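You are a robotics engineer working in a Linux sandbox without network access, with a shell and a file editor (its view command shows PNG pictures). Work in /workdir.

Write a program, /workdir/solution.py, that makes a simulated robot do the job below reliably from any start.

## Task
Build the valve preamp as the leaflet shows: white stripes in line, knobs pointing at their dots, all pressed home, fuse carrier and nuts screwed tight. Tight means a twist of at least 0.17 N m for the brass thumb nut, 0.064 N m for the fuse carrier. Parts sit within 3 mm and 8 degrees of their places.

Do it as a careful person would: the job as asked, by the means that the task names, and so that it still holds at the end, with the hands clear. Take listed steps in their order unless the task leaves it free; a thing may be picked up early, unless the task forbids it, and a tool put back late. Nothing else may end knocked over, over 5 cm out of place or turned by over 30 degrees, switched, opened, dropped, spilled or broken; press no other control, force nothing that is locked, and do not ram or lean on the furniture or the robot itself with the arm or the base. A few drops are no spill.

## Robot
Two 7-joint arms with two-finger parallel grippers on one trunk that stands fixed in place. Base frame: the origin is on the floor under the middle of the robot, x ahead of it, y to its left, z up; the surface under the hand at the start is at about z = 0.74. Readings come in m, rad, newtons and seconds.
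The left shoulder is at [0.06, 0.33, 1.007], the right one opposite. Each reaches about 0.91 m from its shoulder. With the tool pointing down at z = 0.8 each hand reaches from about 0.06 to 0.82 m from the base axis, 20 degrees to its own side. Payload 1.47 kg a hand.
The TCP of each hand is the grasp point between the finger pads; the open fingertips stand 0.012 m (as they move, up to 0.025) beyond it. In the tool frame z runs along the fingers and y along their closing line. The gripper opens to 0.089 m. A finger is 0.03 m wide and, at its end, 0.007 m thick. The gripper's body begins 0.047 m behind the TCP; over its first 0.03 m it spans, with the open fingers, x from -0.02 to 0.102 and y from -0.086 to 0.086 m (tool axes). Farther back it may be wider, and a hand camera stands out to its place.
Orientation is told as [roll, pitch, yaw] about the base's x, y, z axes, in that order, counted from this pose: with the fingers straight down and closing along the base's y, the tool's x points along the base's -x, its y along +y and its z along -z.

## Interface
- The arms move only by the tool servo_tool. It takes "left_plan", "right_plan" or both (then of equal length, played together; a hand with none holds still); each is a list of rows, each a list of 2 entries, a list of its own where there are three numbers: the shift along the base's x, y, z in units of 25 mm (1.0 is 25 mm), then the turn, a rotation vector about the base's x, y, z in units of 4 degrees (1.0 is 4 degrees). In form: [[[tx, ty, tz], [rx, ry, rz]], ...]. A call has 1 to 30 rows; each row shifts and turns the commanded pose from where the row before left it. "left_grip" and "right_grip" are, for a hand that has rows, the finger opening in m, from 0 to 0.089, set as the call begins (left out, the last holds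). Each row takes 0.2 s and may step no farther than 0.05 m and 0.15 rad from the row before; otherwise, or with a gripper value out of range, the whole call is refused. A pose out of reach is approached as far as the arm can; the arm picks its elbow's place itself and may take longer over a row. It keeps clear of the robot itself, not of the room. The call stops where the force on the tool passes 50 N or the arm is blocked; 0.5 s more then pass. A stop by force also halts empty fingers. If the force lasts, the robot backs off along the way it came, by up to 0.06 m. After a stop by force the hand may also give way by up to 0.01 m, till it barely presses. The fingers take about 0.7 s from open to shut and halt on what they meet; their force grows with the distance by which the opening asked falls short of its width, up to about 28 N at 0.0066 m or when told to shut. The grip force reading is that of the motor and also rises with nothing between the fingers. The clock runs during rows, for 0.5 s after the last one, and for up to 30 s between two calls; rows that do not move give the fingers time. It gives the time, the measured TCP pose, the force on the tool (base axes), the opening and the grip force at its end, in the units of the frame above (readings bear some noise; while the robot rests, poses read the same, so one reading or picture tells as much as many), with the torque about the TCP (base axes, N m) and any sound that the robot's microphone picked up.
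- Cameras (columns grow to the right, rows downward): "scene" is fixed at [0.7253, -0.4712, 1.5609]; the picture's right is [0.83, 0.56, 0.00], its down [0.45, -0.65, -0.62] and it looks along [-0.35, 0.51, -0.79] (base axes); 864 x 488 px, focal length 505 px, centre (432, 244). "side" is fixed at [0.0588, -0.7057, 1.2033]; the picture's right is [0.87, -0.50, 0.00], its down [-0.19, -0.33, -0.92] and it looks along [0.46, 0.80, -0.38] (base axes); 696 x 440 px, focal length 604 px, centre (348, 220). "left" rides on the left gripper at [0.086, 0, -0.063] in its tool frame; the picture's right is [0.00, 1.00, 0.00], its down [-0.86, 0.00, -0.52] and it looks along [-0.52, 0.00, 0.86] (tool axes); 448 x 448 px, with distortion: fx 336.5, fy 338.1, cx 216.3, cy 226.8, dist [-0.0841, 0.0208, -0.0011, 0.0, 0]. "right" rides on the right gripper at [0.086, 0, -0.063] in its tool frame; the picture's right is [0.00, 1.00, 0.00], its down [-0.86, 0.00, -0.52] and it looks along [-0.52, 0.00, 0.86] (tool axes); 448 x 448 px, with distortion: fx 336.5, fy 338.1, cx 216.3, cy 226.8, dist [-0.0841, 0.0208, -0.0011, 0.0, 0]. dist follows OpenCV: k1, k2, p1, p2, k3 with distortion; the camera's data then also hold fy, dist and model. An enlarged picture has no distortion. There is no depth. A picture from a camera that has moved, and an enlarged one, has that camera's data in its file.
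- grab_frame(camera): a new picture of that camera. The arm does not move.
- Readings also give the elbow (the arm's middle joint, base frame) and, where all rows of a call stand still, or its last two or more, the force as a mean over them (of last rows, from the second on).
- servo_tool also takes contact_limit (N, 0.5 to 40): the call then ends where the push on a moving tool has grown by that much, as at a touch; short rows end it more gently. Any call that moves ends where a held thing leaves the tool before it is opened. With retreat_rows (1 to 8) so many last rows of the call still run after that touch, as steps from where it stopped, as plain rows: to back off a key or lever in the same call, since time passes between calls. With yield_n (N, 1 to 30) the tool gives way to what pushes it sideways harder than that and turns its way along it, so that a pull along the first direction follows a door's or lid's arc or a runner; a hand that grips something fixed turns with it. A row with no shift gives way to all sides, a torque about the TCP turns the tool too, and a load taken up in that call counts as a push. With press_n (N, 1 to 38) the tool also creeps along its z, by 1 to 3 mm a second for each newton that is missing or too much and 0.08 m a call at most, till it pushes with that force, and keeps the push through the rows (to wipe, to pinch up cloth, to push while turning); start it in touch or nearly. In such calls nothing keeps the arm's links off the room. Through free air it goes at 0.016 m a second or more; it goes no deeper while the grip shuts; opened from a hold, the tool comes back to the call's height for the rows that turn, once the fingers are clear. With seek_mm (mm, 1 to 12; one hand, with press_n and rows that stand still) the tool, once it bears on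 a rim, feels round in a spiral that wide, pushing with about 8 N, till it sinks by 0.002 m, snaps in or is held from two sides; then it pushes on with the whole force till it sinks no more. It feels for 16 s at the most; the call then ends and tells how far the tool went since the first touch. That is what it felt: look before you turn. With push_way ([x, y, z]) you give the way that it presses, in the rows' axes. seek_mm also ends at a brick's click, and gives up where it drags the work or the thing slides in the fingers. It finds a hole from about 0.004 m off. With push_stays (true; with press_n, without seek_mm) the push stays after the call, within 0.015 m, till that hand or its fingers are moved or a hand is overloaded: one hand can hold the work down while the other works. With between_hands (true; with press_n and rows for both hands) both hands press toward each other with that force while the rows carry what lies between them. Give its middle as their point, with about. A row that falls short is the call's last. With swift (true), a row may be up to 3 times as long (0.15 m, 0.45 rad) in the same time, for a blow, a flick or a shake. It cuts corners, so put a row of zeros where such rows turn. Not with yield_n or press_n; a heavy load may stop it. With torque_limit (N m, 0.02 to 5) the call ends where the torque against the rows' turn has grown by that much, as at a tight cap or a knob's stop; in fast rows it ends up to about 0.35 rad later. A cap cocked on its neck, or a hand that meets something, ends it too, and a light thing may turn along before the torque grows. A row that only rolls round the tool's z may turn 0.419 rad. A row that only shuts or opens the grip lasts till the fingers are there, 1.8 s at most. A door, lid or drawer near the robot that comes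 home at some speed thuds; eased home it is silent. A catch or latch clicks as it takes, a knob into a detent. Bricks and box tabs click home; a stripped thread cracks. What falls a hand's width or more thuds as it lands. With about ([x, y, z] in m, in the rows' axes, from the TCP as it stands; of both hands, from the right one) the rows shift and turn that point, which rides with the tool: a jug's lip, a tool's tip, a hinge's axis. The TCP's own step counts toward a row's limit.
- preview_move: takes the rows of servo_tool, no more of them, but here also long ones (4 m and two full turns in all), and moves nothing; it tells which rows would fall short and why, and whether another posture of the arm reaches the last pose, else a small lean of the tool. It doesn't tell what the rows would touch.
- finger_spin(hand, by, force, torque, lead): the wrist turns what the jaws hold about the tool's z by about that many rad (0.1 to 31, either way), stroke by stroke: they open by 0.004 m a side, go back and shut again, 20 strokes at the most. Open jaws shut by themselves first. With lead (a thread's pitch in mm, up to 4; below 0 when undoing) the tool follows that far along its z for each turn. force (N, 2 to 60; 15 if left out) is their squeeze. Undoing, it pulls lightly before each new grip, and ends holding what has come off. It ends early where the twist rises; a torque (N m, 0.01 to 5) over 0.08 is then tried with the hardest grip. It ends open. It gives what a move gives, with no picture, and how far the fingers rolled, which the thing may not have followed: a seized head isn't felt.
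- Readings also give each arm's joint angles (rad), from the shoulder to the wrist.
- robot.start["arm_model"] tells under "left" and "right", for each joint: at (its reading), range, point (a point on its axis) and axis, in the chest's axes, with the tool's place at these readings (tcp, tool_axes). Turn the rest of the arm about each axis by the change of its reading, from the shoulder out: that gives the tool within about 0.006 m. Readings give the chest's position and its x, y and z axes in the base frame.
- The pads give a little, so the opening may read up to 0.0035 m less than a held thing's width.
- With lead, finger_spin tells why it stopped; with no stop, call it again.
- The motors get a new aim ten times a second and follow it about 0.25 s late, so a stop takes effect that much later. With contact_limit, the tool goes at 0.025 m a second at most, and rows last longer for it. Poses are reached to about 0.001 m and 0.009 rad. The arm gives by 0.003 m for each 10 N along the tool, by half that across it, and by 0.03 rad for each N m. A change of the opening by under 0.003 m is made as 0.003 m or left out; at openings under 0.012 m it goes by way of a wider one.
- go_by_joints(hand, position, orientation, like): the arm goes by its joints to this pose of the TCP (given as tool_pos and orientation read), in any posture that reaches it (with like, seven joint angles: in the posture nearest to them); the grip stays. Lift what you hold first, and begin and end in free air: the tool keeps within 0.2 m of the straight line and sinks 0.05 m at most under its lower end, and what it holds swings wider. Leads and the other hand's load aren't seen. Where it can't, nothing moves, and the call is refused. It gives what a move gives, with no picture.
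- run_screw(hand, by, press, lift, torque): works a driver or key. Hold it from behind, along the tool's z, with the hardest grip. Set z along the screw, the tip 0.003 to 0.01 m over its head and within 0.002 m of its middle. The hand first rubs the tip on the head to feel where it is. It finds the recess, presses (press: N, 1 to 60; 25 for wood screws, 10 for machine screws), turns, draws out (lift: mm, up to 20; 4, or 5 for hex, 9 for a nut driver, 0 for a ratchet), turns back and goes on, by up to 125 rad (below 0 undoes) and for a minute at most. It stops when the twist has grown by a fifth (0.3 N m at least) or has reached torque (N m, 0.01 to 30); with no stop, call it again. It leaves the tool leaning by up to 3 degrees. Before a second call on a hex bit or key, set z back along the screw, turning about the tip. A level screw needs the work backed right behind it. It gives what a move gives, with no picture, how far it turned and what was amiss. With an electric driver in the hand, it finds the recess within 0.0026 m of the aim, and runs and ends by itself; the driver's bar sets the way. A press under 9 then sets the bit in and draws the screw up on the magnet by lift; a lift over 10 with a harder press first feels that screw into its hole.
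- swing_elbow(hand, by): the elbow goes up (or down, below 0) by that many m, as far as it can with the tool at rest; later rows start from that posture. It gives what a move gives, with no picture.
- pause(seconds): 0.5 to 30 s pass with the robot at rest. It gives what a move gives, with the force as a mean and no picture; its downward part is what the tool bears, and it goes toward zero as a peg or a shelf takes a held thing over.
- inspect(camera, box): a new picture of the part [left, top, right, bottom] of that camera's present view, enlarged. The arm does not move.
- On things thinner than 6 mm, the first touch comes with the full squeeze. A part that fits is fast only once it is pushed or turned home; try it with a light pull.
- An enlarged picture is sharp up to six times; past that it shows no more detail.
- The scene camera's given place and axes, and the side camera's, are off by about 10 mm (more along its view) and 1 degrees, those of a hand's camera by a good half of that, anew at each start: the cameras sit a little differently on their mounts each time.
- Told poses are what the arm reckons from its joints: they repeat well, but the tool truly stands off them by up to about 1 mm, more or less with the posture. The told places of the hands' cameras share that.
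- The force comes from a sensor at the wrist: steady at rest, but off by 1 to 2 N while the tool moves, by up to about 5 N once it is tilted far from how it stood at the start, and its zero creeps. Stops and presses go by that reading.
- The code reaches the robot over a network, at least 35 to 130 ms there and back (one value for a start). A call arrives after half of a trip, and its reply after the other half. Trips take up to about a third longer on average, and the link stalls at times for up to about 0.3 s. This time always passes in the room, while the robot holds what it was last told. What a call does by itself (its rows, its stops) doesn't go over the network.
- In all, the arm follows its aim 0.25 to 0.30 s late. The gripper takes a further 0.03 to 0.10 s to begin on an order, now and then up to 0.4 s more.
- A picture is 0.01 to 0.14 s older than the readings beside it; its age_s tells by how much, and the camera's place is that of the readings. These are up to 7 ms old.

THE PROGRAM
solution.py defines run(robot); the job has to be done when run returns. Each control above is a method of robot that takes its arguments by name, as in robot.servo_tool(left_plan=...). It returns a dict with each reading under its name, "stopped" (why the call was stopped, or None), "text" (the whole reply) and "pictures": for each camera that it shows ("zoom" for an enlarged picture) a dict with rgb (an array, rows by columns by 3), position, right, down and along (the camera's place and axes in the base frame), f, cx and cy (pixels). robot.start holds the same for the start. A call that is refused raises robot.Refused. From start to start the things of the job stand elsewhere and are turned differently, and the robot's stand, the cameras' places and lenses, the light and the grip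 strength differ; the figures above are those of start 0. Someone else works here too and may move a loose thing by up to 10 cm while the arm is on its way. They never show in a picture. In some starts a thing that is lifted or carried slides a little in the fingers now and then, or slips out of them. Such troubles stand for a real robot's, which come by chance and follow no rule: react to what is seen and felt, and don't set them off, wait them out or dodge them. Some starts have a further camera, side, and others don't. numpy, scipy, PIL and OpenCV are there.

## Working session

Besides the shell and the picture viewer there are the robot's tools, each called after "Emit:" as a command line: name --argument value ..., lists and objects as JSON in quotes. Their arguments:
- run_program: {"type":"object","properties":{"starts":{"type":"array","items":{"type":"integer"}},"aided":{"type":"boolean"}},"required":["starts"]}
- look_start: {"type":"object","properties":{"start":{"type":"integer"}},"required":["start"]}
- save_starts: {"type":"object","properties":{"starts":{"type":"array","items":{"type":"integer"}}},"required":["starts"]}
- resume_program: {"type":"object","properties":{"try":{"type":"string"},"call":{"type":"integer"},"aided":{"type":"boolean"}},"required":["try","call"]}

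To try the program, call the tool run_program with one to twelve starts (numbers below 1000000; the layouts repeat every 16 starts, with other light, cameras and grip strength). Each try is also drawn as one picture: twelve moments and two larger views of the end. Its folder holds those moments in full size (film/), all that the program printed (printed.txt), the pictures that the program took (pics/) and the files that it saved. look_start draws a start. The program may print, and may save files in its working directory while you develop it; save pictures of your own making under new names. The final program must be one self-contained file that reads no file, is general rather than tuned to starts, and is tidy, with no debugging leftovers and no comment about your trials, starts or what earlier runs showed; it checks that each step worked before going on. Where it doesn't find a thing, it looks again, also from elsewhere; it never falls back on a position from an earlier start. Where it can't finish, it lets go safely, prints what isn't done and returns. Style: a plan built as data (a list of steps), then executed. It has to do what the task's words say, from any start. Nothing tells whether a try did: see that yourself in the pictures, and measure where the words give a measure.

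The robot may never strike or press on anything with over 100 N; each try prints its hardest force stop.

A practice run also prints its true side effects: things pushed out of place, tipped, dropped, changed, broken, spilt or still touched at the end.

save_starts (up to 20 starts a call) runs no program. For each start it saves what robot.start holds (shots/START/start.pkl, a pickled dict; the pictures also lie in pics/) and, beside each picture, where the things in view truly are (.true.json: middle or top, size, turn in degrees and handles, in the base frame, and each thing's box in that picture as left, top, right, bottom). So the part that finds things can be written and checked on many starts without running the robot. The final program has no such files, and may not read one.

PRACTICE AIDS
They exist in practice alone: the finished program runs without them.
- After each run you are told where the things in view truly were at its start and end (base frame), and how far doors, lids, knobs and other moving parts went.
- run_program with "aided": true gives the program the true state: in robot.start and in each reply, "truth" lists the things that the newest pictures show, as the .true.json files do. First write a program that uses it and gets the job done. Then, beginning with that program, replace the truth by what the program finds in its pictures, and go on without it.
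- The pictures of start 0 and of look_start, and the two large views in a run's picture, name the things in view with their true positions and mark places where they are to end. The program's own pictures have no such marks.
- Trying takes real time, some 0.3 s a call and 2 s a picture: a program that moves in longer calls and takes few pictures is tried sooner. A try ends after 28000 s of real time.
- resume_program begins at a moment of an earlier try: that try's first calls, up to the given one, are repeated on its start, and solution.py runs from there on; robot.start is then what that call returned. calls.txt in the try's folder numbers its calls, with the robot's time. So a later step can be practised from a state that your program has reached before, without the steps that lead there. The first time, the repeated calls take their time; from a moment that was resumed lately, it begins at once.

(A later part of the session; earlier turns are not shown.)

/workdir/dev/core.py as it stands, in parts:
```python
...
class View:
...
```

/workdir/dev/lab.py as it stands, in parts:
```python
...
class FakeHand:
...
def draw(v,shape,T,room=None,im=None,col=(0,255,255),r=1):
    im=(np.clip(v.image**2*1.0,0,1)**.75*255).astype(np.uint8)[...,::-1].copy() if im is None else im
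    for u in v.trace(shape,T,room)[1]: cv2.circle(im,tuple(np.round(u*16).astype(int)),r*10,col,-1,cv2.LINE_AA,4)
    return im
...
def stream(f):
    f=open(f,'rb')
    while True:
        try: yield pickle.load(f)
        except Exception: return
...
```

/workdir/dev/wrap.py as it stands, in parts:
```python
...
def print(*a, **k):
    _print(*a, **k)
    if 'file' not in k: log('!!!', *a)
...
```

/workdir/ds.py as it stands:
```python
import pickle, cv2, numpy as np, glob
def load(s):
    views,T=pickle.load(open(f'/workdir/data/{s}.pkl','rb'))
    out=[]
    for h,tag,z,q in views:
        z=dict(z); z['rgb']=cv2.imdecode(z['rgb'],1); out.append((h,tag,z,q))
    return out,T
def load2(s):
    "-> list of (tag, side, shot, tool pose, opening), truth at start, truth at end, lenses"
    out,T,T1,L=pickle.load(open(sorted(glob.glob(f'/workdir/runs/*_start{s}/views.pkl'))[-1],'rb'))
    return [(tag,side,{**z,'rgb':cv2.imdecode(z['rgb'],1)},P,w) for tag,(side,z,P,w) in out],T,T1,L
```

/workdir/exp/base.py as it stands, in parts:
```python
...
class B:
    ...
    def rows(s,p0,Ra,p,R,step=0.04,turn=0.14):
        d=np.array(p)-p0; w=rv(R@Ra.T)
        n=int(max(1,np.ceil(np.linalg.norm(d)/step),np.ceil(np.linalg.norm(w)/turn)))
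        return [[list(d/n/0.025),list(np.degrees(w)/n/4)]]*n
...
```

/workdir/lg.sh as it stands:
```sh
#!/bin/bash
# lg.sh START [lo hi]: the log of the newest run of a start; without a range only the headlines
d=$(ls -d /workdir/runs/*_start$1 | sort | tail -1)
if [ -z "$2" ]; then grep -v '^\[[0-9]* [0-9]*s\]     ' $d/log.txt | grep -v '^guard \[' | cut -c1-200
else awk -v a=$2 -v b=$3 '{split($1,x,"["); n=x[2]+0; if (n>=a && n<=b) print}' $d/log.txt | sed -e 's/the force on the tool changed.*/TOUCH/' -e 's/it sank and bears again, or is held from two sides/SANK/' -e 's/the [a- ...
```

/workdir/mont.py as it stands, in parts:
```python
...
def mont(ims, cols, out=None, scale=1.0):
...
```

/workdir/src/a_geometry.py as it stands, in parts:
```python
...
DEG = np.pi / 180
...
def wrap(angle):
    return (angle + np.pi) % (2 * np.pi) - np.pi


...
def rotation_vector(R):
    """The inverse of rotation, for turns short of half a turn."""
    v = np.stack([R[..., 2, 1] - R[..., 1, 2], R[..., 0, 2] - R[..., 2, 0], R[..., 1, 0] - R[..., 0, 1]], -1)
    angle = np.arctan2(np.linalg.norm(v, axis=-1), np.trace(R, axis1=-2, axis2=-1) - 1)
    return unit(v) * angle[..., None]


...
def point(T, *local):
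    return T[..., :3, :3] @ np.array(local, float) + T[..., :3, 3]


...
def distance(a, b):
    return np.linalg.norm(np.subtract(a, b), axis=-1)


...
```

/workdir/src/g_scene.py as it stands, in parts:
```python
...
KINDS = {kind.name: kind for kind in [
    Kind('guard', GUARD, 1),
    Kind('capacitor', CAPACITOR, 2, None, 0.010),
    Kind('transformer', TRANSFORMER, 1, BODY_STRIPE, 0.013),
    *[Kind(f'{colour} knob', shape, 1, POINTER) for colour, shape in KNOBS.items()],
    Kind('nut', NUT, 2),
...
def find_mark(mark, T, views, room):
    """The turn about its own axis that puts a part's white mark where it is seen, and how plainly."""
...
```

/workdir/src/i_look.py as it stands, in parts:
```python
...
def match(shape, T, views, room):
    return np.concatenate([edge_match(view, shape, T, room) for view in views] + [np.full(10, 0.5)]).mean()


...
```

View /workdir/v/a.png

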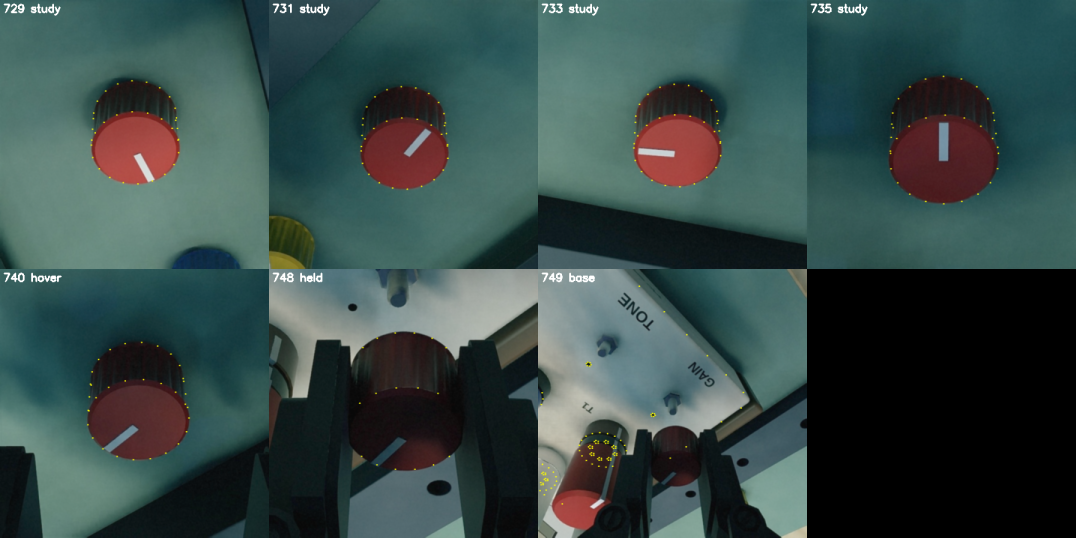

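```bash
cd /workdir/dev; export OMP_NUM_THREADS=1 OPENBLAS_NUM_THREADS=1; cat > t_mark.py <<'E'
from lab import *
for s in (0,1,2,4,5,6,7,8,10,12,15):
    r='034_start%d '%s; d='/workdir/runs/034_start%d'%s
    E=list(stream(d+'/events.bin')); rows={row[0]:row for row in stream(d+'/views.bin')}; out=[]
    for i,(n,tag,k) in enumerate(E):
        if tag=='held' and KINDS[k['kind']].mark is not None and k['pose'][2,2]>.99 and E[i+1][2].get('kind')=='chassis':
            n,side,z,P,w,me=rows[n]; h=FakeHand(side); h.pose=P; h.opening=w; h.mount_error=me; v=View(dict(z,rgb=cv2.imdecode(z['rgb'],1)),h)
            a,e=find_mark(KINDS[k['kind']].mark,k['pose'],[v],None); out.append('%s %.0f/%.3f'%(k['kind'][0],wrap(a)/DEG,e))
    print(s,*out,sep=' | ')
E
python t_mark.py; cd ..; ./lg.sh 5 | sed -n '/STEP transformer/,/STEP fuse/p' | cut -c1-190;  ./lg.sh 5 | sed -n '/STEP knob GAIN/,/STEP knob TONE/p' | cut -c1-190
```

```text
0 | s 108/0.050 | s -120/0.087 | l 74/0.054 | t 104/0.028 | r -118/0.038 | b 88/0.063 | y 152/0.057
1 | s 112/0.028 | s -74/0.085 | l 10/0.033 | t -104/0.071 | r 124/0.103 | b -16/0.090 | y -178/0.024
2 | s 112/0.029 | s 102/0.013 | l 72/0.036 | t 104/0.058 | r -88/0.122 | b 46/0.122 | y 48/0.033
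4 | s 108/0.036 | s 126/0.035 | l 98/0.040 | t 88/0.024 | r -90/0.086 | b 60/0.107 | y -54/0.003
5 | s 108/0.037 | s 66/0.042 | l 78/0.055 | t 140/0.025 | t 92/0.057 | r -108/0.121 | b -106/0.123 | y -46/0.040
6 | s 110/0.043 | s 54/0.055 | l 172/0.049 | t 90/0.019 | r -102/0.057 | b -104/0.064 | y -2/0.024
7 | s 108/0.033 | s 110/0.030 | l 76/0.055 | t 92/0.078 | r -46/0.122 | b -120/0.099 | y 134/0.107
8 | s 100/0.049 | s 58/0.037 | l 118/0.045 | t -104/0.069 | r -126/0.058 | b -16/0.079 | y 0/0.015
10 | s 100/0.034 | s 86/0.051 | l 4/0.037 | t -90/0.056
12 | s 110/0.037 | s 120/0.022 | l 76/0.055 | t -76/0.050 | r 136/0.123 | b -132/0.068 | y -76/0.085
15 | s 112/0.031 | s 100/0.055 | l 78/0.050 | t -90/0.035 | r 122/0.104 | b -74/0.096
[405 1010s] === STEP transformer T1
[417 1048s] study transformer (409.5 -13.9 768.9 h-27.1 ax 0.22 -0.97 0.01) mid [416.2 -42.7 769.1] [0.78, 0.78] mark None 0.4s
[417 1048s] plan_move left transformer w34.0 c2.3 pick (409.3 -36.8 789.3 y-77.0 l3.1,-14.7) put (499.0 205.6 790.0 y91.4 l0.0,-0.0) hole=False 5.9s
[421 1064s] !!! transformer T1: the transformer has moved
[483 1164s] survey chassis (547.2 -126.2 752.0 h-88.6 ax 0.00 0.00 1.00) bench (547.3 -126.1 752.1 h-88.6 ax -0.00 -0.00 1.00)
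[492 1204s] study transformer (418.8 -44.3 768.9 h-94.3 ax -0.04 -1.00 0.01) mid [417.7 -73.7 769. ] [0.78, 0.78] mark None 0.4s
[492 1204s] plan_move right transformer w34.0 c2.0 pick (411.8 -97.2 787.8 y94.2 l44.6,-13.4) put (432.3 71.8 808.3 y-88.6 l45.0,1.1) hole=True 4.4s
[495 1217s] check_before_pick d [ 0.2 -0.4  0.1] r [ 0.  -0.  -0.1] like 0.57 0.0s
[502 1232s] held_pose d [-1.2 -0.2  0.2] r [-0.  -0.6 -0. ] [0.79, 0.8] 0.0s
[503 1232s] check_before_put d [-1.8 -0.9  0. ] yaw -0.01 match 0.74 0.0s
[503 1232s] carry put (430.7 71.1 809.1 y-88.6 l45.6,1.1) 0.1s
[521 1279s] study transformer (431.5 91.4 755.1 h-168.6 ax 0.00 0.00 1.00) mid [431.5  91.4 784.6] [0.87, 0.87] mark 280 0.133 0.5s
[521 1279s] plan_move left transformer w34.0 c0.7 pick (431.5 91.5 801.9 y-93.6 l0.0,0.0) put (545.1 -36.2 849.7 y-13.6 l-0.0,0.0) hole=False 1.3s
[524 1289s] check_before_pick d [-0.5  0.1 -0. ] r [-0. -0. -0.] like 0.78 0.0s
[533 1309s] held_pose d [-4.1  1.9  0. ] r [-0.  -0.8 -0. ] [0.32, 0.41] 0.0s
[534 1309s] check_before_put d [-0.1 -0.   0.1] yaw 0.06 match 0.85 0.0s
[534 1309s] carry put (541.1 -37.3 849.9 y-13.6 l0.1,0.8) 0.1s
[538 1330s] !!! transformer T1: the transformer would not go in
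[543 1344s] held_pose d [-9.  -0.4 -3. ] r [ 0.1 -6.9  0. ] [0.32, 0.48] 0.0s
[544 1344s] check_before_put d [-0.9  0.1  0. ] yaw 0.01 match 0.82 0.0s
[544 1344s] carry put (430.7 95.2 799.7 y-93.5 l6.9,-0.5) 0.1s
[613 1450s] survey chassis (547.4 -126.1 752.0 h-88.6 ax 0.00 0.00 1.00) bench (547.3 -126.1 752.1 h-88.6 ax -0.00 -0.00 1.00)
[622 1488s] study transformer (432.1 65.8 784.3 h119.4 ax 0.04 1.00 0.00) mid [433.3  95.3 784.4] [0.78, 0.78] mark None 0.3s
[622 1488s] plan_move left transformer w34.0 c1.3 pick (434.3 120.8 798.6 y-92.3 l-29.9,1.2) put (438.6 103.5 810.1 y61.4 l-52.7,28.7) hole=True 2.6s
[625 1498s] check_before_pick d [-0.1  0.3 -0.1] r [-0.  0.  0.] like 0.80 0.0s
[635 1518s] held_pose d [ 1.4 -1.1  1.3] r [-0.  -0.1 -0. ] [0.82, 0.82] 0.0s
[636 1518s] check_before_put d [-1.5 -0.4  0. ] yaw 0.02 match 0.72 0.0s
[636 1518s] carry put (437.1 105.4 809.6 y61.4 l-52.8,28.7) 0.1s
[657 1575s] study transformer (430.7 91.5 755.0 h-14.6 ax 0.00 -0.00 1.00) mid [430.8  91.5 784.5] [0.89, 0.89] mark 74 0.115 0.4s
[657 1575s] plan_move left transformer w34.0 c0.7 pick (430.8 91.5 801.8 y-104.6 l0.0,0.0) put (545.3 -36.1 849.7 y-178.6 l-0.0,0.0) hole=False 1.1s
[660 1585s] check_before_pick d [-0.3 -0.1  0. ] r [ 0. -0. -0.] like 0.79 0.0s
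[668 1598s] held_pose d [0.7 1.  0.1] r [-0.   0.3  0. ] [0.75, 0.75] 0.0s
[669 1598s] check_before_put d [-0.2 -0.1 -0. ] yaw 0.03 match 0.78 0.0s
[669 1598s] carry put (544.6 -35.2 849.8 y-178.6 l-0.0,0.3) 0.1s
[676 1620s] === STEP fuse carrier F1
[802 1941s] === STEP knob GAIN
[817 1986s] study red knob (514.3 -417.0 752.4 h-76.0 ax -0.00 0.00 1.00) mid [ 514.3 -417.   761.8] [0.96, 0.96] mark 98 0.168 0.5s
[817 1986s] plan_move right red knob w25.0 c1.6 pick (514.3 -417.0 782.6 y-16.0 l0.0,0.0) put (486.9 -27.5 835.2 y-28.7 l-0.0,0.0) hole=False 1.1s
[821 1997s] check_before_pick d [ 0.2 -0.4  0. ] r [ 0. -0.  0.] like 0.74 0.0s
[828 2014s] !!! knob GAIN: the right hand was stopped: stopped in row 7 (right hand): the held thing left the tool; the commanded pose is now the measured one
[896 2132s] survey chassis (547.4 -126.2 752.0 h-88.7 ax 0.00 0.00 1.00) bench (547.3 -126.1 752.1 h-88.6 ax -0.00 -0.00 1.00)
[905 2164s] study red knob (520.2 -189.3 813.6 h-27.8 ax 0.89 -0.46 0.04) mid [ 528.5 -193.7  814. ] [0.88, 0.88] mark None 0.4s
[905 2164s] plan_move right red knob w18.8 c5.3 pick (527.7 -193.2 835.5 y62.4 l-1.2,-2.3) put (416.6 -99.4 786.1 y-133.6 l0.0,0.0) hole=False 4.0s
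[908 2175s] check_before_pick d [-0.1 -0.1  0. ] r [-0. -0.  0.] like 0.61 0.0s
[917 2193s] held_pose d [-0.8  0.   0.2] r [ 0.  -0.2 -0. ] [0.68, 0.68] 0.0s
[918 2193s] check_before_put d [-0.6 -0.   0. ] yaw 0.01 match 0.61 0.0s
[918 2193s] carry put (416.5 -98.8 786.2 y-133.6 l0.2,-0.2) 0.1s
[935 2240s] study red knob (424.5 -107.2 763.9 h137.1 ax -0.74 0.68 0.02) mid [ 417.6 -100.9  764.1] [0.9, 0.9] mark None 0.4s
[935 2240s] plan_move left red knob w25.0 c3.0 pick (406.9 -91.0 783.4 y-42.6 l-19.6,-21.3) put (404.3 11.9 779.8 y121.4 l-51.2,-31.3) hole=False 3.1s
[939 2254s] check_before_pick d [ 0.2  0.8 -0.1] r [-0. -0.  0.] like 0.79 0.0s
[949 2274s] held_pose d [-4.2  0.1  9.7] r [0.  9.3 0. ] [0.79, 0.85] 0.0s
[950 2274s] check_before_put d [ 0.1  0.  -0. ] yaw 0.01 match 0.69 0.0s
[950 2274s] carry put (404.1 12.5 788.5 y121.5 l-43.3,-26.4) 0.1s
[969 2330s] study red knob (412.2 -2.6 752.3 h99.4 ax 0.00 0.00 1.00) mid [412.2  -2.6 761.7] [0.98, 0.98] mark 188 0.169 0.5s
[969 2330s] plan_move right red knob w25.0 c1.6 pick (412.2 -2.6 782.5 y-155.6 l0.0,0.0) put (487.1 -27.6 835.1 y16.3 l-0.0,0.0) hole=False 1.4s
[973 2341s] check_before_pick d [-0.1  0.2 -0. ] r [-0.  0. -0.] like 0.76 0.0s
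[983 2359s] held_pose d [-1.1 -0.5 -0.8] r [ 0.  -0.4  0. ] [0.74, 0.7] 0.0s
[984 2359s] check_before_put d [-0.9 -0.5  0. ] yaw 0.02 match 0.86 0.0s
[984 2359s] carry put (485.3 -27.8 834.4 y16.3 l-0.1,0.4) 0.1s
[989 2371s] === STEP knob TONE
```

```bash
cd /workdir/dev; export OMP_NUM_THREADS=1 OPENBLAS_NUM_THREADS=1; cat > t_h2.py <<'E'
from lab import *
ims=[]
for s in (0,1,2,4,5,6,7,8,10,12,15):
    d='/workdir/runs/034_start%d'%s
    E=list(stream(d+'/events.bin')); rows={row[0]:row for row in stream(d+'/views.bin')}; out=[]
    for i,(n,tag,k) in enumerate(E):
        if tag=='held':
            n,side,z,P,w,me=rows[n]; h=FakeHand(side); h.pose=P; h.opening=w; h.mount_error=me; v=View(dict(z,rgb=cv2.imdecode(z['rgb'],1)),h)
            sh=KINDS[k['kind']].shape; m=match(sh,k['pose'],[v],None); dd=distance(point(k['pose'],*sh.middle),point(k['before'],*sh.middle))*1e3; a=np.linalg.norm(rotation_vector(k['pose'][:3,:3]@k['before'][:3,:3].T))/DEG
            if m<.6 or dd>3 or a>3:
                out.append('%d %s %.2f %.0fmm %.0fd'%(n,k['kind'][:5],m,dd,a))
                if dd>3 or a>3 or m<.5: im=draw(v,sh,k['pose']); cv2.putText(im,'%d:%d %.2f'%(s,n,m),(5,25),0,.9,(255,255,255),2); ims.append(im)
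    print(s,*out,sep=' | ')
mont(ims[:15],5,'/workdir/v/a.png',.5)
E
python t_h2.py
```

```text
0
1
2
4 | 180 large 0.58 2mm 0d | 787 yello 0.75 2mm 5d
5 | 533 trans 0.42 4mm 1d | 543 trans 0.48 5mm 7d | 949 red k 0.84 10mm 9d | 1018 blue  0.74 2mm 5d | 1053 yello 0.76 2mm 4d
6 | 114 small 0.58 1mm 0d | 1001 nut 0.75 4mm 1d
7
8 | 236 small 0.58 0mm 3d | 300 large 0.60 1mm 0d | 1180 nut 0.79 4mm 1d
10 | 111 small 0.54 1mm 3d
12
15 | 631 fuse  0.56 0mm 0d
```

View /workdir/v/a.png

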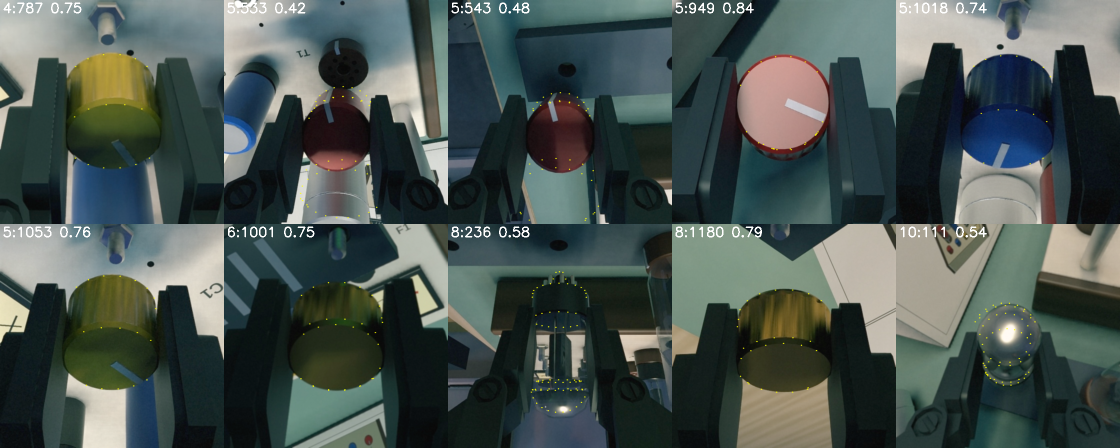

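```bash
cd /workdir; ls; wc -l src/*.py; cat build.sh; ls dev exp
```

```text
build.sh
data
dev
ds.py
exp
fits.sh
last.sh
lg.sh
mk.sh
mont.py
pics
runs
short.sh
shots
solution.py
src
start0
v
  113 src/a_geometry.py
  187 src/b_arm.py
  173 src/c_hand.py
  168 src/d_sight.py
  164 src/e_shapes.py
   90 src/f_search.py
  230 src/g_scene.py
  260 src/h_plan.py
  212 src/i_look.py
  307 src/j_job.py
 1904 total
#!/bin/bash
# build.sh [dev [extra file]]: concatenates src into solution.py
cd /workdir; cat src/*.py > solution.py
if [ "$1" = dev ]; then cat dev/wrap.py $2 >> solution.py; fi
python -c "import ast;ast.parse(open('/workdir/solution.py').read())"
dev:
bench.py
cal.py
col.py
core.py
edges.py
lab.py
leaf.py
m1.py
m2.py
m3.py
mkgt.py
ortho.py
ov.py
prof.py
prof2.py
prof3.py
resume.py
show.py
t_cal.py
t_dbg.py
t_find.py
t_flat.py
t_h2.py
t_held.py
t_ik.py
t_map.py
t_mark.py
t_ov.py
t_plan.py
t_prev.py
wrap.py

exp:
_resume.py
base.py
e1.py
e10.py
e2.py
e3.py
e4.py
e5.py
e6.py
e7.py
e8.py
e9.py
lim.py
x1.py
x2.py
```

```bash
cd /workdir; cat src/a_geometry.py src/b_arm.py src/c_hand.py
```

```text
"""Builds the valve preamp shown on the leaflet with a two-armed robot.

The hand cameras are calibrated on the chassis, then used to find every part. Each step of
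PLAN brings one part to its place, by way of other resting places where the part has to be
stood up or passed to the other arm, and is checked by touch, sound and sight.
"""
import re
from dataclasses import dataclass, replace
from itertools import chain

import cv2
import numpy as np
from scipy import ndimage

# ---------------------------------------------------------------- geometry

MM = 0.001
DEG = np.pi / 180
UP = np.array([0.0, 0.0, 1.0])
DOWN = [0.0, 0.0, -1.0]
FINGERS_DOWN = np.diag([-1.0, 1.0, -1.0])


def unit(v):
    return v / (np.linalg.norm(v, axis=-1, keepdims=True) + 1e-12)


def wrap(angle):
    return (angle + np.pi) % (2 * np.pi) - np.pi


def ramp(x, low, high):
    return np.clip((x - low) / (high - low), 0, 1)


def rotation(vector):
    """Rotation matrices of rotation vectors, of any leading shape."""
    v = np.asarray(vector, float)
    angle = np.linalg.norm(v, axis=-1)[..., None, None] + 1e-12
    k = np.zeros(v.shape + (3,))
    k[..., 2, 1], k[..., 0, 2], k[..., 1, 0] = v[..., 0], v[..., 1], v[..., 2]
    k = (k - np.swapaxes(k, -1, -2)) / angle
    return np.eye(3) + np.sin(angle) * k + (1 - np.cos(angle)) * (k @ k)


def rotation_vector(R):
    """The inverse of rotation, for turns short of half a turn."""
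    v = np.stack([R[..., 2, 1] - R[..., 1, 2], R[..., 0, 2] - R[..., 2, 0], R[..., 1, 0] - R[..., 0, 1]], -1)
    angle = np.arctan2(np.linalg.norm(v, axis=-1), np.trace(R, axis1=-2, axis2=-1) - 1)
    return unit(v) * angle[..., None]


def about_z(angle):
    return rotation(np.asarray(angle, float)[..., None] * UP)


def swing(a, b):
    """The shortest rotation that takes the unit vector a to b."""
    normal = np.cross(a, b) + [1e-9, 0, 0]
    angle = np.arctan2(np.linalg.norm(normal, axis=-1), np.sum(a * b, -1))
    return rotation(unit(normal) * angle[..., None])


def frame(R=np.eye(3), p=(0, 0, 0)):
    p = np.asarray(p, float)
    T = np.zeros(np.broadcast_shapes(R.shape[:-2], p.shape[:-1]) + (4, 4))
    T[..., :3, :3], T[..., :3, 3], T[..., 3, 3] = R, p, 1
    return T


def level(x, y, z, yaw):
    return frame(about_z(yaw), (x, y, z))


def inverse(T):
    R = np.swapaxes(T[..., :3, :3], -1, -2)
    return frame(R, -(R @ T[..., :3, 3:])[..., 0])


def moved(T, shift):
    return frame(T[..., :3, :3], T[..., :3, 3] + shift)


def apply(T, points):
    """Points (n, 3) through one frame or a stack of frames."""
    return np.asarray(points) @ np.swapaxes(T[..., :3, :3], -1, -2) + T[..., None, :3, 3]


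def point(T, *local):
    return T[..., :3, :3] @ np.array(local, float) + T[..., :3, 3]


def heading(T):
    return np.arctan2(T[..., 1, 0], T[..., 0, 0])


def distance(a, b):
    return np.linalg.norm(np.subtract(a, b), axis=-1)


def tool_pose(position, yaw, lean=(0, 0, 0)):
    """Fingers down, turned by yaw, then tilted by the level rotation vector lean."""
    return frame(rotation(lean) @ about_z(yaw) @ FINGERS_DOWN, position)


def yaw_and_lean(T):
    tilt = swing(-UP, T[..., :3, 2])
    return heading(np.swapaxes(tilt, -1, -2) @ T[..., :3, :3] @ FINGERS_DOWN), rotation_vector(tilt)


def tilt_of(T):
    """The angle of a tool's fingers from straight down."""
    return np.arccos(np.clip(-T[..., 2, 2], -1, 1))


# ---------------------------------------------------------------- the arm and the room it needs

TABLE = 0.74
MAT = TABLE + 0.012
HOME_POSTURE = np.array([-0.5, -0.5, 0.0, 2.0, 0.0, 1.64, 0.0])
ARM_GIVE = 0.8 * MM  # for each newton of a push
FULL_OPENING = 0.089
PAD_HALF_WIDTH = 0.016
PAD_LENGTH = 0.037
CAMERA_MOUNT = frame(np.array([[0, 1, 0], [-0.8552, 0, -0.5183], [-0.5183, 0, 0.8552]]).T, (0.086, 0, -0.063))


class Arm:
    """Kinematics of one arm; follow() moves the joints the way the servo does."""

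    def __init__(self, model, chest):
        self.at = np.array(model['at'])
        self.low, self.high = np.array(model['range']).T
        self.points = np.array(model['point'])
        self.axes = unit(np.array(model['axis']))
        self.tool = frame(np.array(model['tool_axes']).T, model['tcp'])
        self.chest = chest
        self.shoulder = point(chest, *self.points[0])

    def forward(self, q):
        """The tool's frame, and a point and the axis of each joint."""
        R = rotation((q - self.at)[:, None] * self.axes)
        links = frame(R, self.points - (R @ self.points[..., None])[..., 0])
        links[0] = self.chest @ links[0]
        for j in range(1, 7):
            links[j] = links[j - 1] @ links[j]
        points = (links[:, :3, :3] @ self.points[..., None])[..., 0] + links[:, :3, 3]
        return links[-1] @ self.tool, points, (links[:, :3, :3] @ self.axes[..., None])[..., 0]

    def follow(self, q, poses, room):
        """The joints at the end of these tool poses, or None if the arm can't go that way."""
        low, high = np.minimum(self.low + 0.12, q - 0.03), np.maximum(self.high - 0.12, q + 0.03)
        forearm = []
        for goal in poses:
            for _ in range(6):
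                T, points, axes = self.forward(q)
                error = np.r_[goal[:3, 3] - T[:3, 3], 0.3 * rotation_vector(goal[:3, :3] @ T[:3, :3].T)]
                if np.linalg.norm(error) < 1.5 * MM:
                    break
                J = np.c_[np.cross(axes, T[:3, 3] - points), 0.3 * axes]
                q = q + np.clip(J @ np.linalg.solve(J.T @ J + 1e-4 * np.eye(6), error), -0.2, 0.2)
            else:
                return None
            if np.any(q < low) or np.any(q > high):
                return None
            forearm.append(np.linspace(points[3], points[5], 5))
        return None if room.overlap(np.array(forearm), 0.065).any() else q

    def spare_reach(self, T):
        """How much farther the arm could stretch, cross to the other arm's side, or come toward the trunk."""
        along = T[..., :3, 2]
        wrist = T[..., :3, 3] - 0.247 * along
        axial = np.sum((wrist - self.shoulder) * along, -1)
        radial = distance(wrist - axial[..., None] * along, self.shoulder)
        side = np.sign(self.shoulder[1])
        crossing = 0.27 + np.minimum(side * wrist[..., 1], side * T[..., 1, 3])
        trunk = distance(wrist, np.clip(wrist, *np.sort([self.shoulder, self.shoulder * [1, -1, 1]], 0))) - 0.17
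        return np.min([0.649 - np.hypot(axial, radial - 0.076), crossing, trunk], 0)


def finger_angle(opening):
    return np.arcsin((opening / 2 - 0.009) / 0.055)


def tip_depth(opening):
    """How far the fingertips stand beyond the TCP."""
    return 0.055 * np.cos(finger_angle(opening)) - 0.030


def grid(*axes):
    return np.stack(np.meshgrid(*axes, indexing='ij'), -1).reshape(-1, len(axes))


def finger_balls(opening):
    """Rows of x, y, z, radius in the tool's frame that cover both fingers."""
    face, tip, bend = opening / 2, tip_depth(opening), finger_angle(opening) + 24.5 * DEG
    elbow = np.array([0, 0.035 + 0.052 * np.sin(bend), -0.091 + 0.052 * np.cos(bend), 0.009])
    finger = np.vstack([
        grid([-PAD_HALF_WIDTH, PAD_HALF_WIDTH], [face, face + 0.007], [tip], [0]),
        grid(np.linspace(-0.0125, 0.0125, 5), [face + 0.0035], [tip - 0.0035], [0.0035]),
        grid([-0.0125, 0.0125], [face + 0.0035], tip - np.array([0.012, 0.023, 0.035]), [0.0035]),
        grid([-0.0065, 0, 0.0065], [face + 0.010], tip - np.array([0.0135, 0.025, 0.037]), [0.0035]),
        np.linspace([0, face + 0.011, tip - 0.045, 0.009], elbow, 6),
        np.linspace(elbow, [0, 0.035, -0.091, 0.009], 4)[1:3]])
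    return np.vstack([finger, finger * [1, -1, 1, 1]])


HOUSING_BALLS = np.vstack([
    grid([-0.015, 0, 0.015], np.linspace(-0.039, 0.039, 5), [-0.056], [0.013]),
    grid([-0.012, 0.012], [-0.03, 0, 0.03], [-0.085, -0.12], [0.023]),
    grid([-0.05], [-0.011, 0.011], [-0.088, -0.112], [0.011]),
    grid([0.082, 0.099], [-0.009, 0.009], [-0.08], [0.015]),
    [[0.094, 0, -0.072, 0.014], [0.094, 0, -0.092, 0.016], [0.06, 0, -0.105, 0.014]],
    grid([0], [0], [-0.16, -0.2, -0.25], [0.055])])


def hand_balls(opening):
    return np.vstack([finger_balls(opening), HOUSING_BALLS])


def prism(T, half_x, half_y, top, rounding=0.0, slope=0.0):
    """A solid with upright sides, from the table up to a top that may rise along its x."""
    return [T[0, 3], T[1, 3], heading(T), half_x, half_y, rounding, top, slope]


STRAY_THINGS = prism(np.eye(4), 2, 2, MAT + 0.05)


class Room:
    """Everything on the table as prisms, so that the way straight up is always free."""

    def __init__(self, prisms):
        self.prisms = np.array(prisms, np.float32).reshape(-1, 8)

    def overlap(self, points, radius=0.0):
        """How far balls at these points would have to rise to be clear of everything."""
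        shape = np.shape(points)[:-1]
        if not np.size(points):
            return np.zeros(shape)
        x, y, z = np.reshape(points, (-1, 3)).T.astype(np.float32)
        radius = np.broadcast_to(np.float32(radius), shape).ravel()
        bottom, widest = z - radius, radius.max()
        rise = np.maximum(np.float32(TABLE) - bottom, 0)
        reach = np.hypot(*self.prisms[:, 3:5].T) + self.prisms[:, 5] + widest
        close = np.all((self.prisms[:, :2] + reach[:, None] > [x.min(), y.min()])
                       & (self.prisms[:, :2] - reach[:, None] < [x.max(), y.max()]), 1)
        for (cx, cy, yaw, half_x, half_y, rounding, top, slope), far in zip(self.prisms[close], reach[close]):
            k = np.flatnonzero((bottom < top + slope * (half_x + widest)) & (abs(x - cx) < far) & (abs(y - cy) < far))
            if len(k):
                c, s, dx, dy = np.cos(yaw), np.sin(yaw), x[k] - cx, y[k] - cy
                u, v = dx * c + dy * s, dy * c - dx * s
                gap = np.hypot(np.maximum(abs(u) - half_x, 0), np.maximum(abs(v) - half_y, 0)) - rounding
                bulge = np.sqrt(np.maximum(radius[k] ** 2 - np.maximum(gap, 0) ** 2, 0) * (1 + slope ** 2))
                needed = top + slope * np.clip(u, -half_x, half_x) + bulge - z[k]
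                rise[k] = np.maximum(rise[k], needed * (gap <= radius[k]))
        return rise.reshape(shape)

    def height(self, points):
        """The height of what is uppermost at these places."""
        return self.overlap(points * [1, 1, 0])

    def lift(self, T, balls, margin):
        """How far each frame of T would have to rise for its balls (x, y, z, radius) to keep this margin."""
        return self.overlap(apply(T, balls[..., :3]), balls[..., 3] + margin).max(-1)

    def in_sight(self, points, eye):
        """Which of the points can be seen from the eye."""
        steps = np.r_[0.003, 0.006, np.arange(0.01, 0.2, 0.008)][:, None, None]
        return self.overlap(points + np.minimum(steps, distance(eye, points)[:, None]) * unit(eye - points)).max(0) == 0


def straight(start, goal, step=0.03, turn=0.13, extra_yaw=0.0):
    """Tool poses from just after start to goal."""
    (yaw, lean), (goal_yaw, goal_lean) = yaw_and_lean(start), yaw_and_lean(goal)
    spin = wrap(goal_yaw - yaw) + extra_yaw
    count = int(max(distance(start[:3, 3], goal[:3, 3]) / step, (abs(spin) + distance(lean, goal_lean)) / turn)) + 1
    t = np.arange(1, count + 1) / count
    position = start[:3, 3] + t[:, None] * (goal[:3, 3] - start[:3, 3])
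    return tool_pose(position, yaw + t * spin, lean + t[:, None] * (goal_lean - lean))


def route(arm, q, start, goal, balls, room):
    """Tool poses over the room's things from start to goal and the joints there, or None."""
    spin = wrap(yaw_and_lean(goal)[0] - yaw_and_lean(start)[0])
    middle = (start[:3, 3] + goal[:3, 3]) / 2
    inward = unit((arm.shoulder - middle) * [1, 0.5, 0])
    for bulge in (0, 0.08, -0.08, 0.16):
        for extra_yaw in (0, -2 * np.pi * np.sign(spin)):
            line = np.concatenate([start[None], straight(start, goal, 0.02, 0.11, extra_yaw)])
            line = moved(line, bulge * np.sin(np.linspace(0, np.pi, len(line)))[:, None] * inward)
            lift = np.maximum(room.lift(line, balls, 0.018), Room([STRAY_THINGS]).lift(line, balls, 0))
            height = ndimage.maximum_filter1d(line[:, 2, 3] + lift, 3)
            line[:, 2, 3] = np.minimum(np.maximum.accumulate(height), np.maximum.accumulate(height[::-1])[::-1])
            corners = [start, *line, goal]
            poses = np.concatenate([straight(a, b) for a, b in zip(corners, corners[1:])])
            if arm.spare_reach(poses).min() > 0.005:
                end = arm.follow(q, poses, room)
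                if end is not None:
                    return poses, end
    return None


# ---------------------------------------------------------------- moving a hand and taking pictures

class Trouble(Exception):
    """Something didn't go as planned; the step is tried again after a new look."""


class Link:
    """The robot, its newest readings, and whether a part was heard to snap home."""

    def __init__(self, robot):
        self.robot = robot
        self.readings = robot.start
        self.snapped = False

    def call(self, control, **arguments):
        try:
            reply = getattr(self.robot, control)(**arguments)
        except self.robot.Refused as refusal:
            raise Trouble(f'{control} was refused: {refusal}') from None
        if 'left_tool_pos' in reply:
            self.readings = reply
        self.snapped |= bool(re.search(r'heard:.*snap', reply['text']))
        return reply


class Hand:
    """One arm with its gripper and camera."""

    def __init__(self, link, side):
        start = link.robot.start
        self.link, self.side = link, side
        self.arm = Arm(start['arm_model'][side], frame(np.array(start['chest axes']).T, start['chest position']))
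        self.home = self.arm.forward(HOME_POSTURE)[0]
        self.lens = start['pictures'][side]
        self.mount_error = np.zeros(7)
        self.load = np.zeros((0, 4))
        self.failed_at = []

    def reading(self, name):
        return np.array(self.link.readings[f'{self.side}_{name}'])

    @property
    def pose(self):
        roll, pitch, yaw = self.reading('orientation')
        R = about_z(yaw) @ rotation([0, pitch, 0]) @ rotation([roll, 0, 0]) @ FINGERS_DOWN
        return frame(R, self.reading('tool_pos'))

    @property
    def joints(self):
        return self.reading('joint angles')

    @property
    def opening(self):
        return float(self.reading('grip_width'))

    @property
    def balls(self):
        return np.vstack([hand_balls(self.opening), self.load])

    @property
    def torque(self):
        """The torque on the tool about the vertical."""
        return self.reading('wrist_torque')[2]

    def play(self, poses=(), grip=None, wait=0, rest=1, **options):
        """Goes through the poses after `wait` still rows and before `rest` more; gives the last reply."""
        way = [self.pose] * (wait + 1) + list(poses)
        way += way[-1:] * rest
        rows = [[((b[:3, 3] - a[:3, 3]) / 0.025).tolist(),
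                 (rotation_vector(b[:3, :3] @ a[:3, :3].T) / (4 * DEG)).tolist()] for a, b in zip(way, way[1:])]
        if grip is not None:
            options[f'{self.side}_grip'] = float(np.clip(grip, 0, FULL_OPENING))
        for first in range(0, len(rows), 30):
            reply = self.link.call('servo_tool', **{f'{self.side}_plan': rows[first:first + 30]}, **options)
            if reply['stopped']:
                break
        return reply

    def move(self, poses, **options):
        """A move through free air, which nothing should stop."""
        reply = self.play(poses, **options)
        if reply['stopped']:
            raise Trouble(f'the {self.side} hand was stopped: {reply["stopped"]}')
        if distance(self.pose[:3, 3], poses[-1][:3, 3]) > 0.008:
            raise Trouble(f'the {self.side} hand fell short')

    def settle(self, goal):
        """Takes out what is left of the error at a pose."""
        for _ in range(2):
            turn = rotation_vector(goal[:3, :3] @ self.pose[:3, :3].T)
            if distance(self.pose[:3, 3], goal[:3, 3]) < 0.6 * MM and np.linalg.norm(turn) < 0.4 * DEG:
                break
            self.move(straight(self.pose, goal, 0.012))

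    def rise(self, height):
        """Goes straight up; an arm that was pushing needs a second go, as the first only unloads it."""
        goal = moved(self.pose, height * UP)
        reply = self.play(straight(self.pose, goal, 0.01))
        if reply['stopped']:
            raise Trouble(f'the {self.side} hand was stopped: {reply["stopped"]}')
        if distance(self.pose[:3, 3], goal[:3, 3]) > 0.003:
            self.move(straight(self.pose, goal, 0.01))

    def grip(self, opening):
        self.play(grip=opening, rest=5)

    def push(self, force, travel):
        """Pushes down by this travel or with this force, giving way to the sides, and ends without load."""
        depths = np.linspace(0, travel + force * ARM_GIVE, 21)[1:, None]
        if not self.play(moved(self.pose, -depths * UP), rest=0, yield_n=1.5, contact_limit=force)['stopped']:
            self.play([moved(self.pose, 0.01 * UP)], contact_limit=0.5)

    def twist(self, turns, opening):
        """Grips, then turns by these angles about the vertical, letting what is gripped lead the tool."""
        poses = frame(about_z(turns) @ self.pose[:3, :3], self.pose[:3, 3])
        reply = self.play(poses, grip=opening, wait=4, yield_n=1.5)
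        if reply['stopped']:
            raise Trouble(f'the {self.side} hand was stopped: {reply["stopped"]}')

    def feel(self, goal, limit, step=0.005):
        """Goes straight to the goal; True if a touch ended the move before it."""
        reply = self.play(straight(self.pose, goal, step), contact_limit=limit)
        if reply['stopped'] and 'force on the tool changed' not in reply['stopped']:
            raise Trouble(f'the {self.side} hand was stopped: {reply["stopped"]}')
        return bool(reply['stopped'])

    def travel(self, goal, room, **options):
        way = route(self.arm, self.joints, self.pose, goal, self.balls, room)
        if way is None:
            raise Trouble(f'the {self.side} hand has no way there')
        self.move(way[0], **options)

    def park(self, room):
        """Brings the empty hand home, out of the other's way, with the arm in its usual posture."""
        if np.abs(self.joints - HOME_POSTURE).max() > 0.15:
            way = route(self.arm, self.joints, self.pose, self.home, self.balls, room)
            if way is None:
                self.play(straight(self.pose, moved(self.pose, max(1.08 - self.pose[2, 3], 0) * UP)))
            else:
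                self.move(way[0])
        if np.abs(self.joints - HOME_POSTURE).max() > 0.15:
            self.link.call('go_by_joints', hand=self.side, position=self.home[:3, 3].tolist(),
                           orientation=[0.0, 0.0, float(yaw_and_lean(self.home)[0])], like=HOME_POSTURE.tolist())

    def picture(self, box):
        shot = self.link.call('inspect', camera=self.side, box=[int(edge) for edge in box])['pictures']['zoom']
        return View(shot, self)

    def zoom(self, target, size):
        """An enlarged picture of a square of this size round the target."""
        local = point(inverse(self.pose @ CAMERA_MOUNT @ small_motion(self.mount_error)), *target)
        width, focal = self.lens['rgb'].shape[1], self.lens['f']
        half = min(max(focal * size / 2 / local[2], width / 12), width / 2)
        centre = np.clip(local[:2] / local[2] * focal + (self.lens['cx'], self.lens['cy']), half, width - half)
        return self.picture(np.r_[centre - half, centre + half])

    def tiles(self):
        """The whole view in four enlarged pictures."""
        width = self.lens['rgb'].shape[1]
        return [self.picture(np.r_[corner, corner + 0.53 * width]) for corner in grid(*[[0, 0.47 * width]] * 2)]


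def small_motion(x):
    return frame(rotation(x[3:6]), x[:3])


def viewing_pose(eye, target, yaw):
    """The tool pose near this yaw that puts the camera at the eye and aims it at the target."""
    upright = about_z(yaw) @ FINGERS_DOWN
    R = swing(upright @ CAMERA_MOUNT[:3, 2], unit(np.subtract(target, eye))) @ upright
    return frame(R, eye - R @ CAMERA_MOUNT[:3, 3])
```

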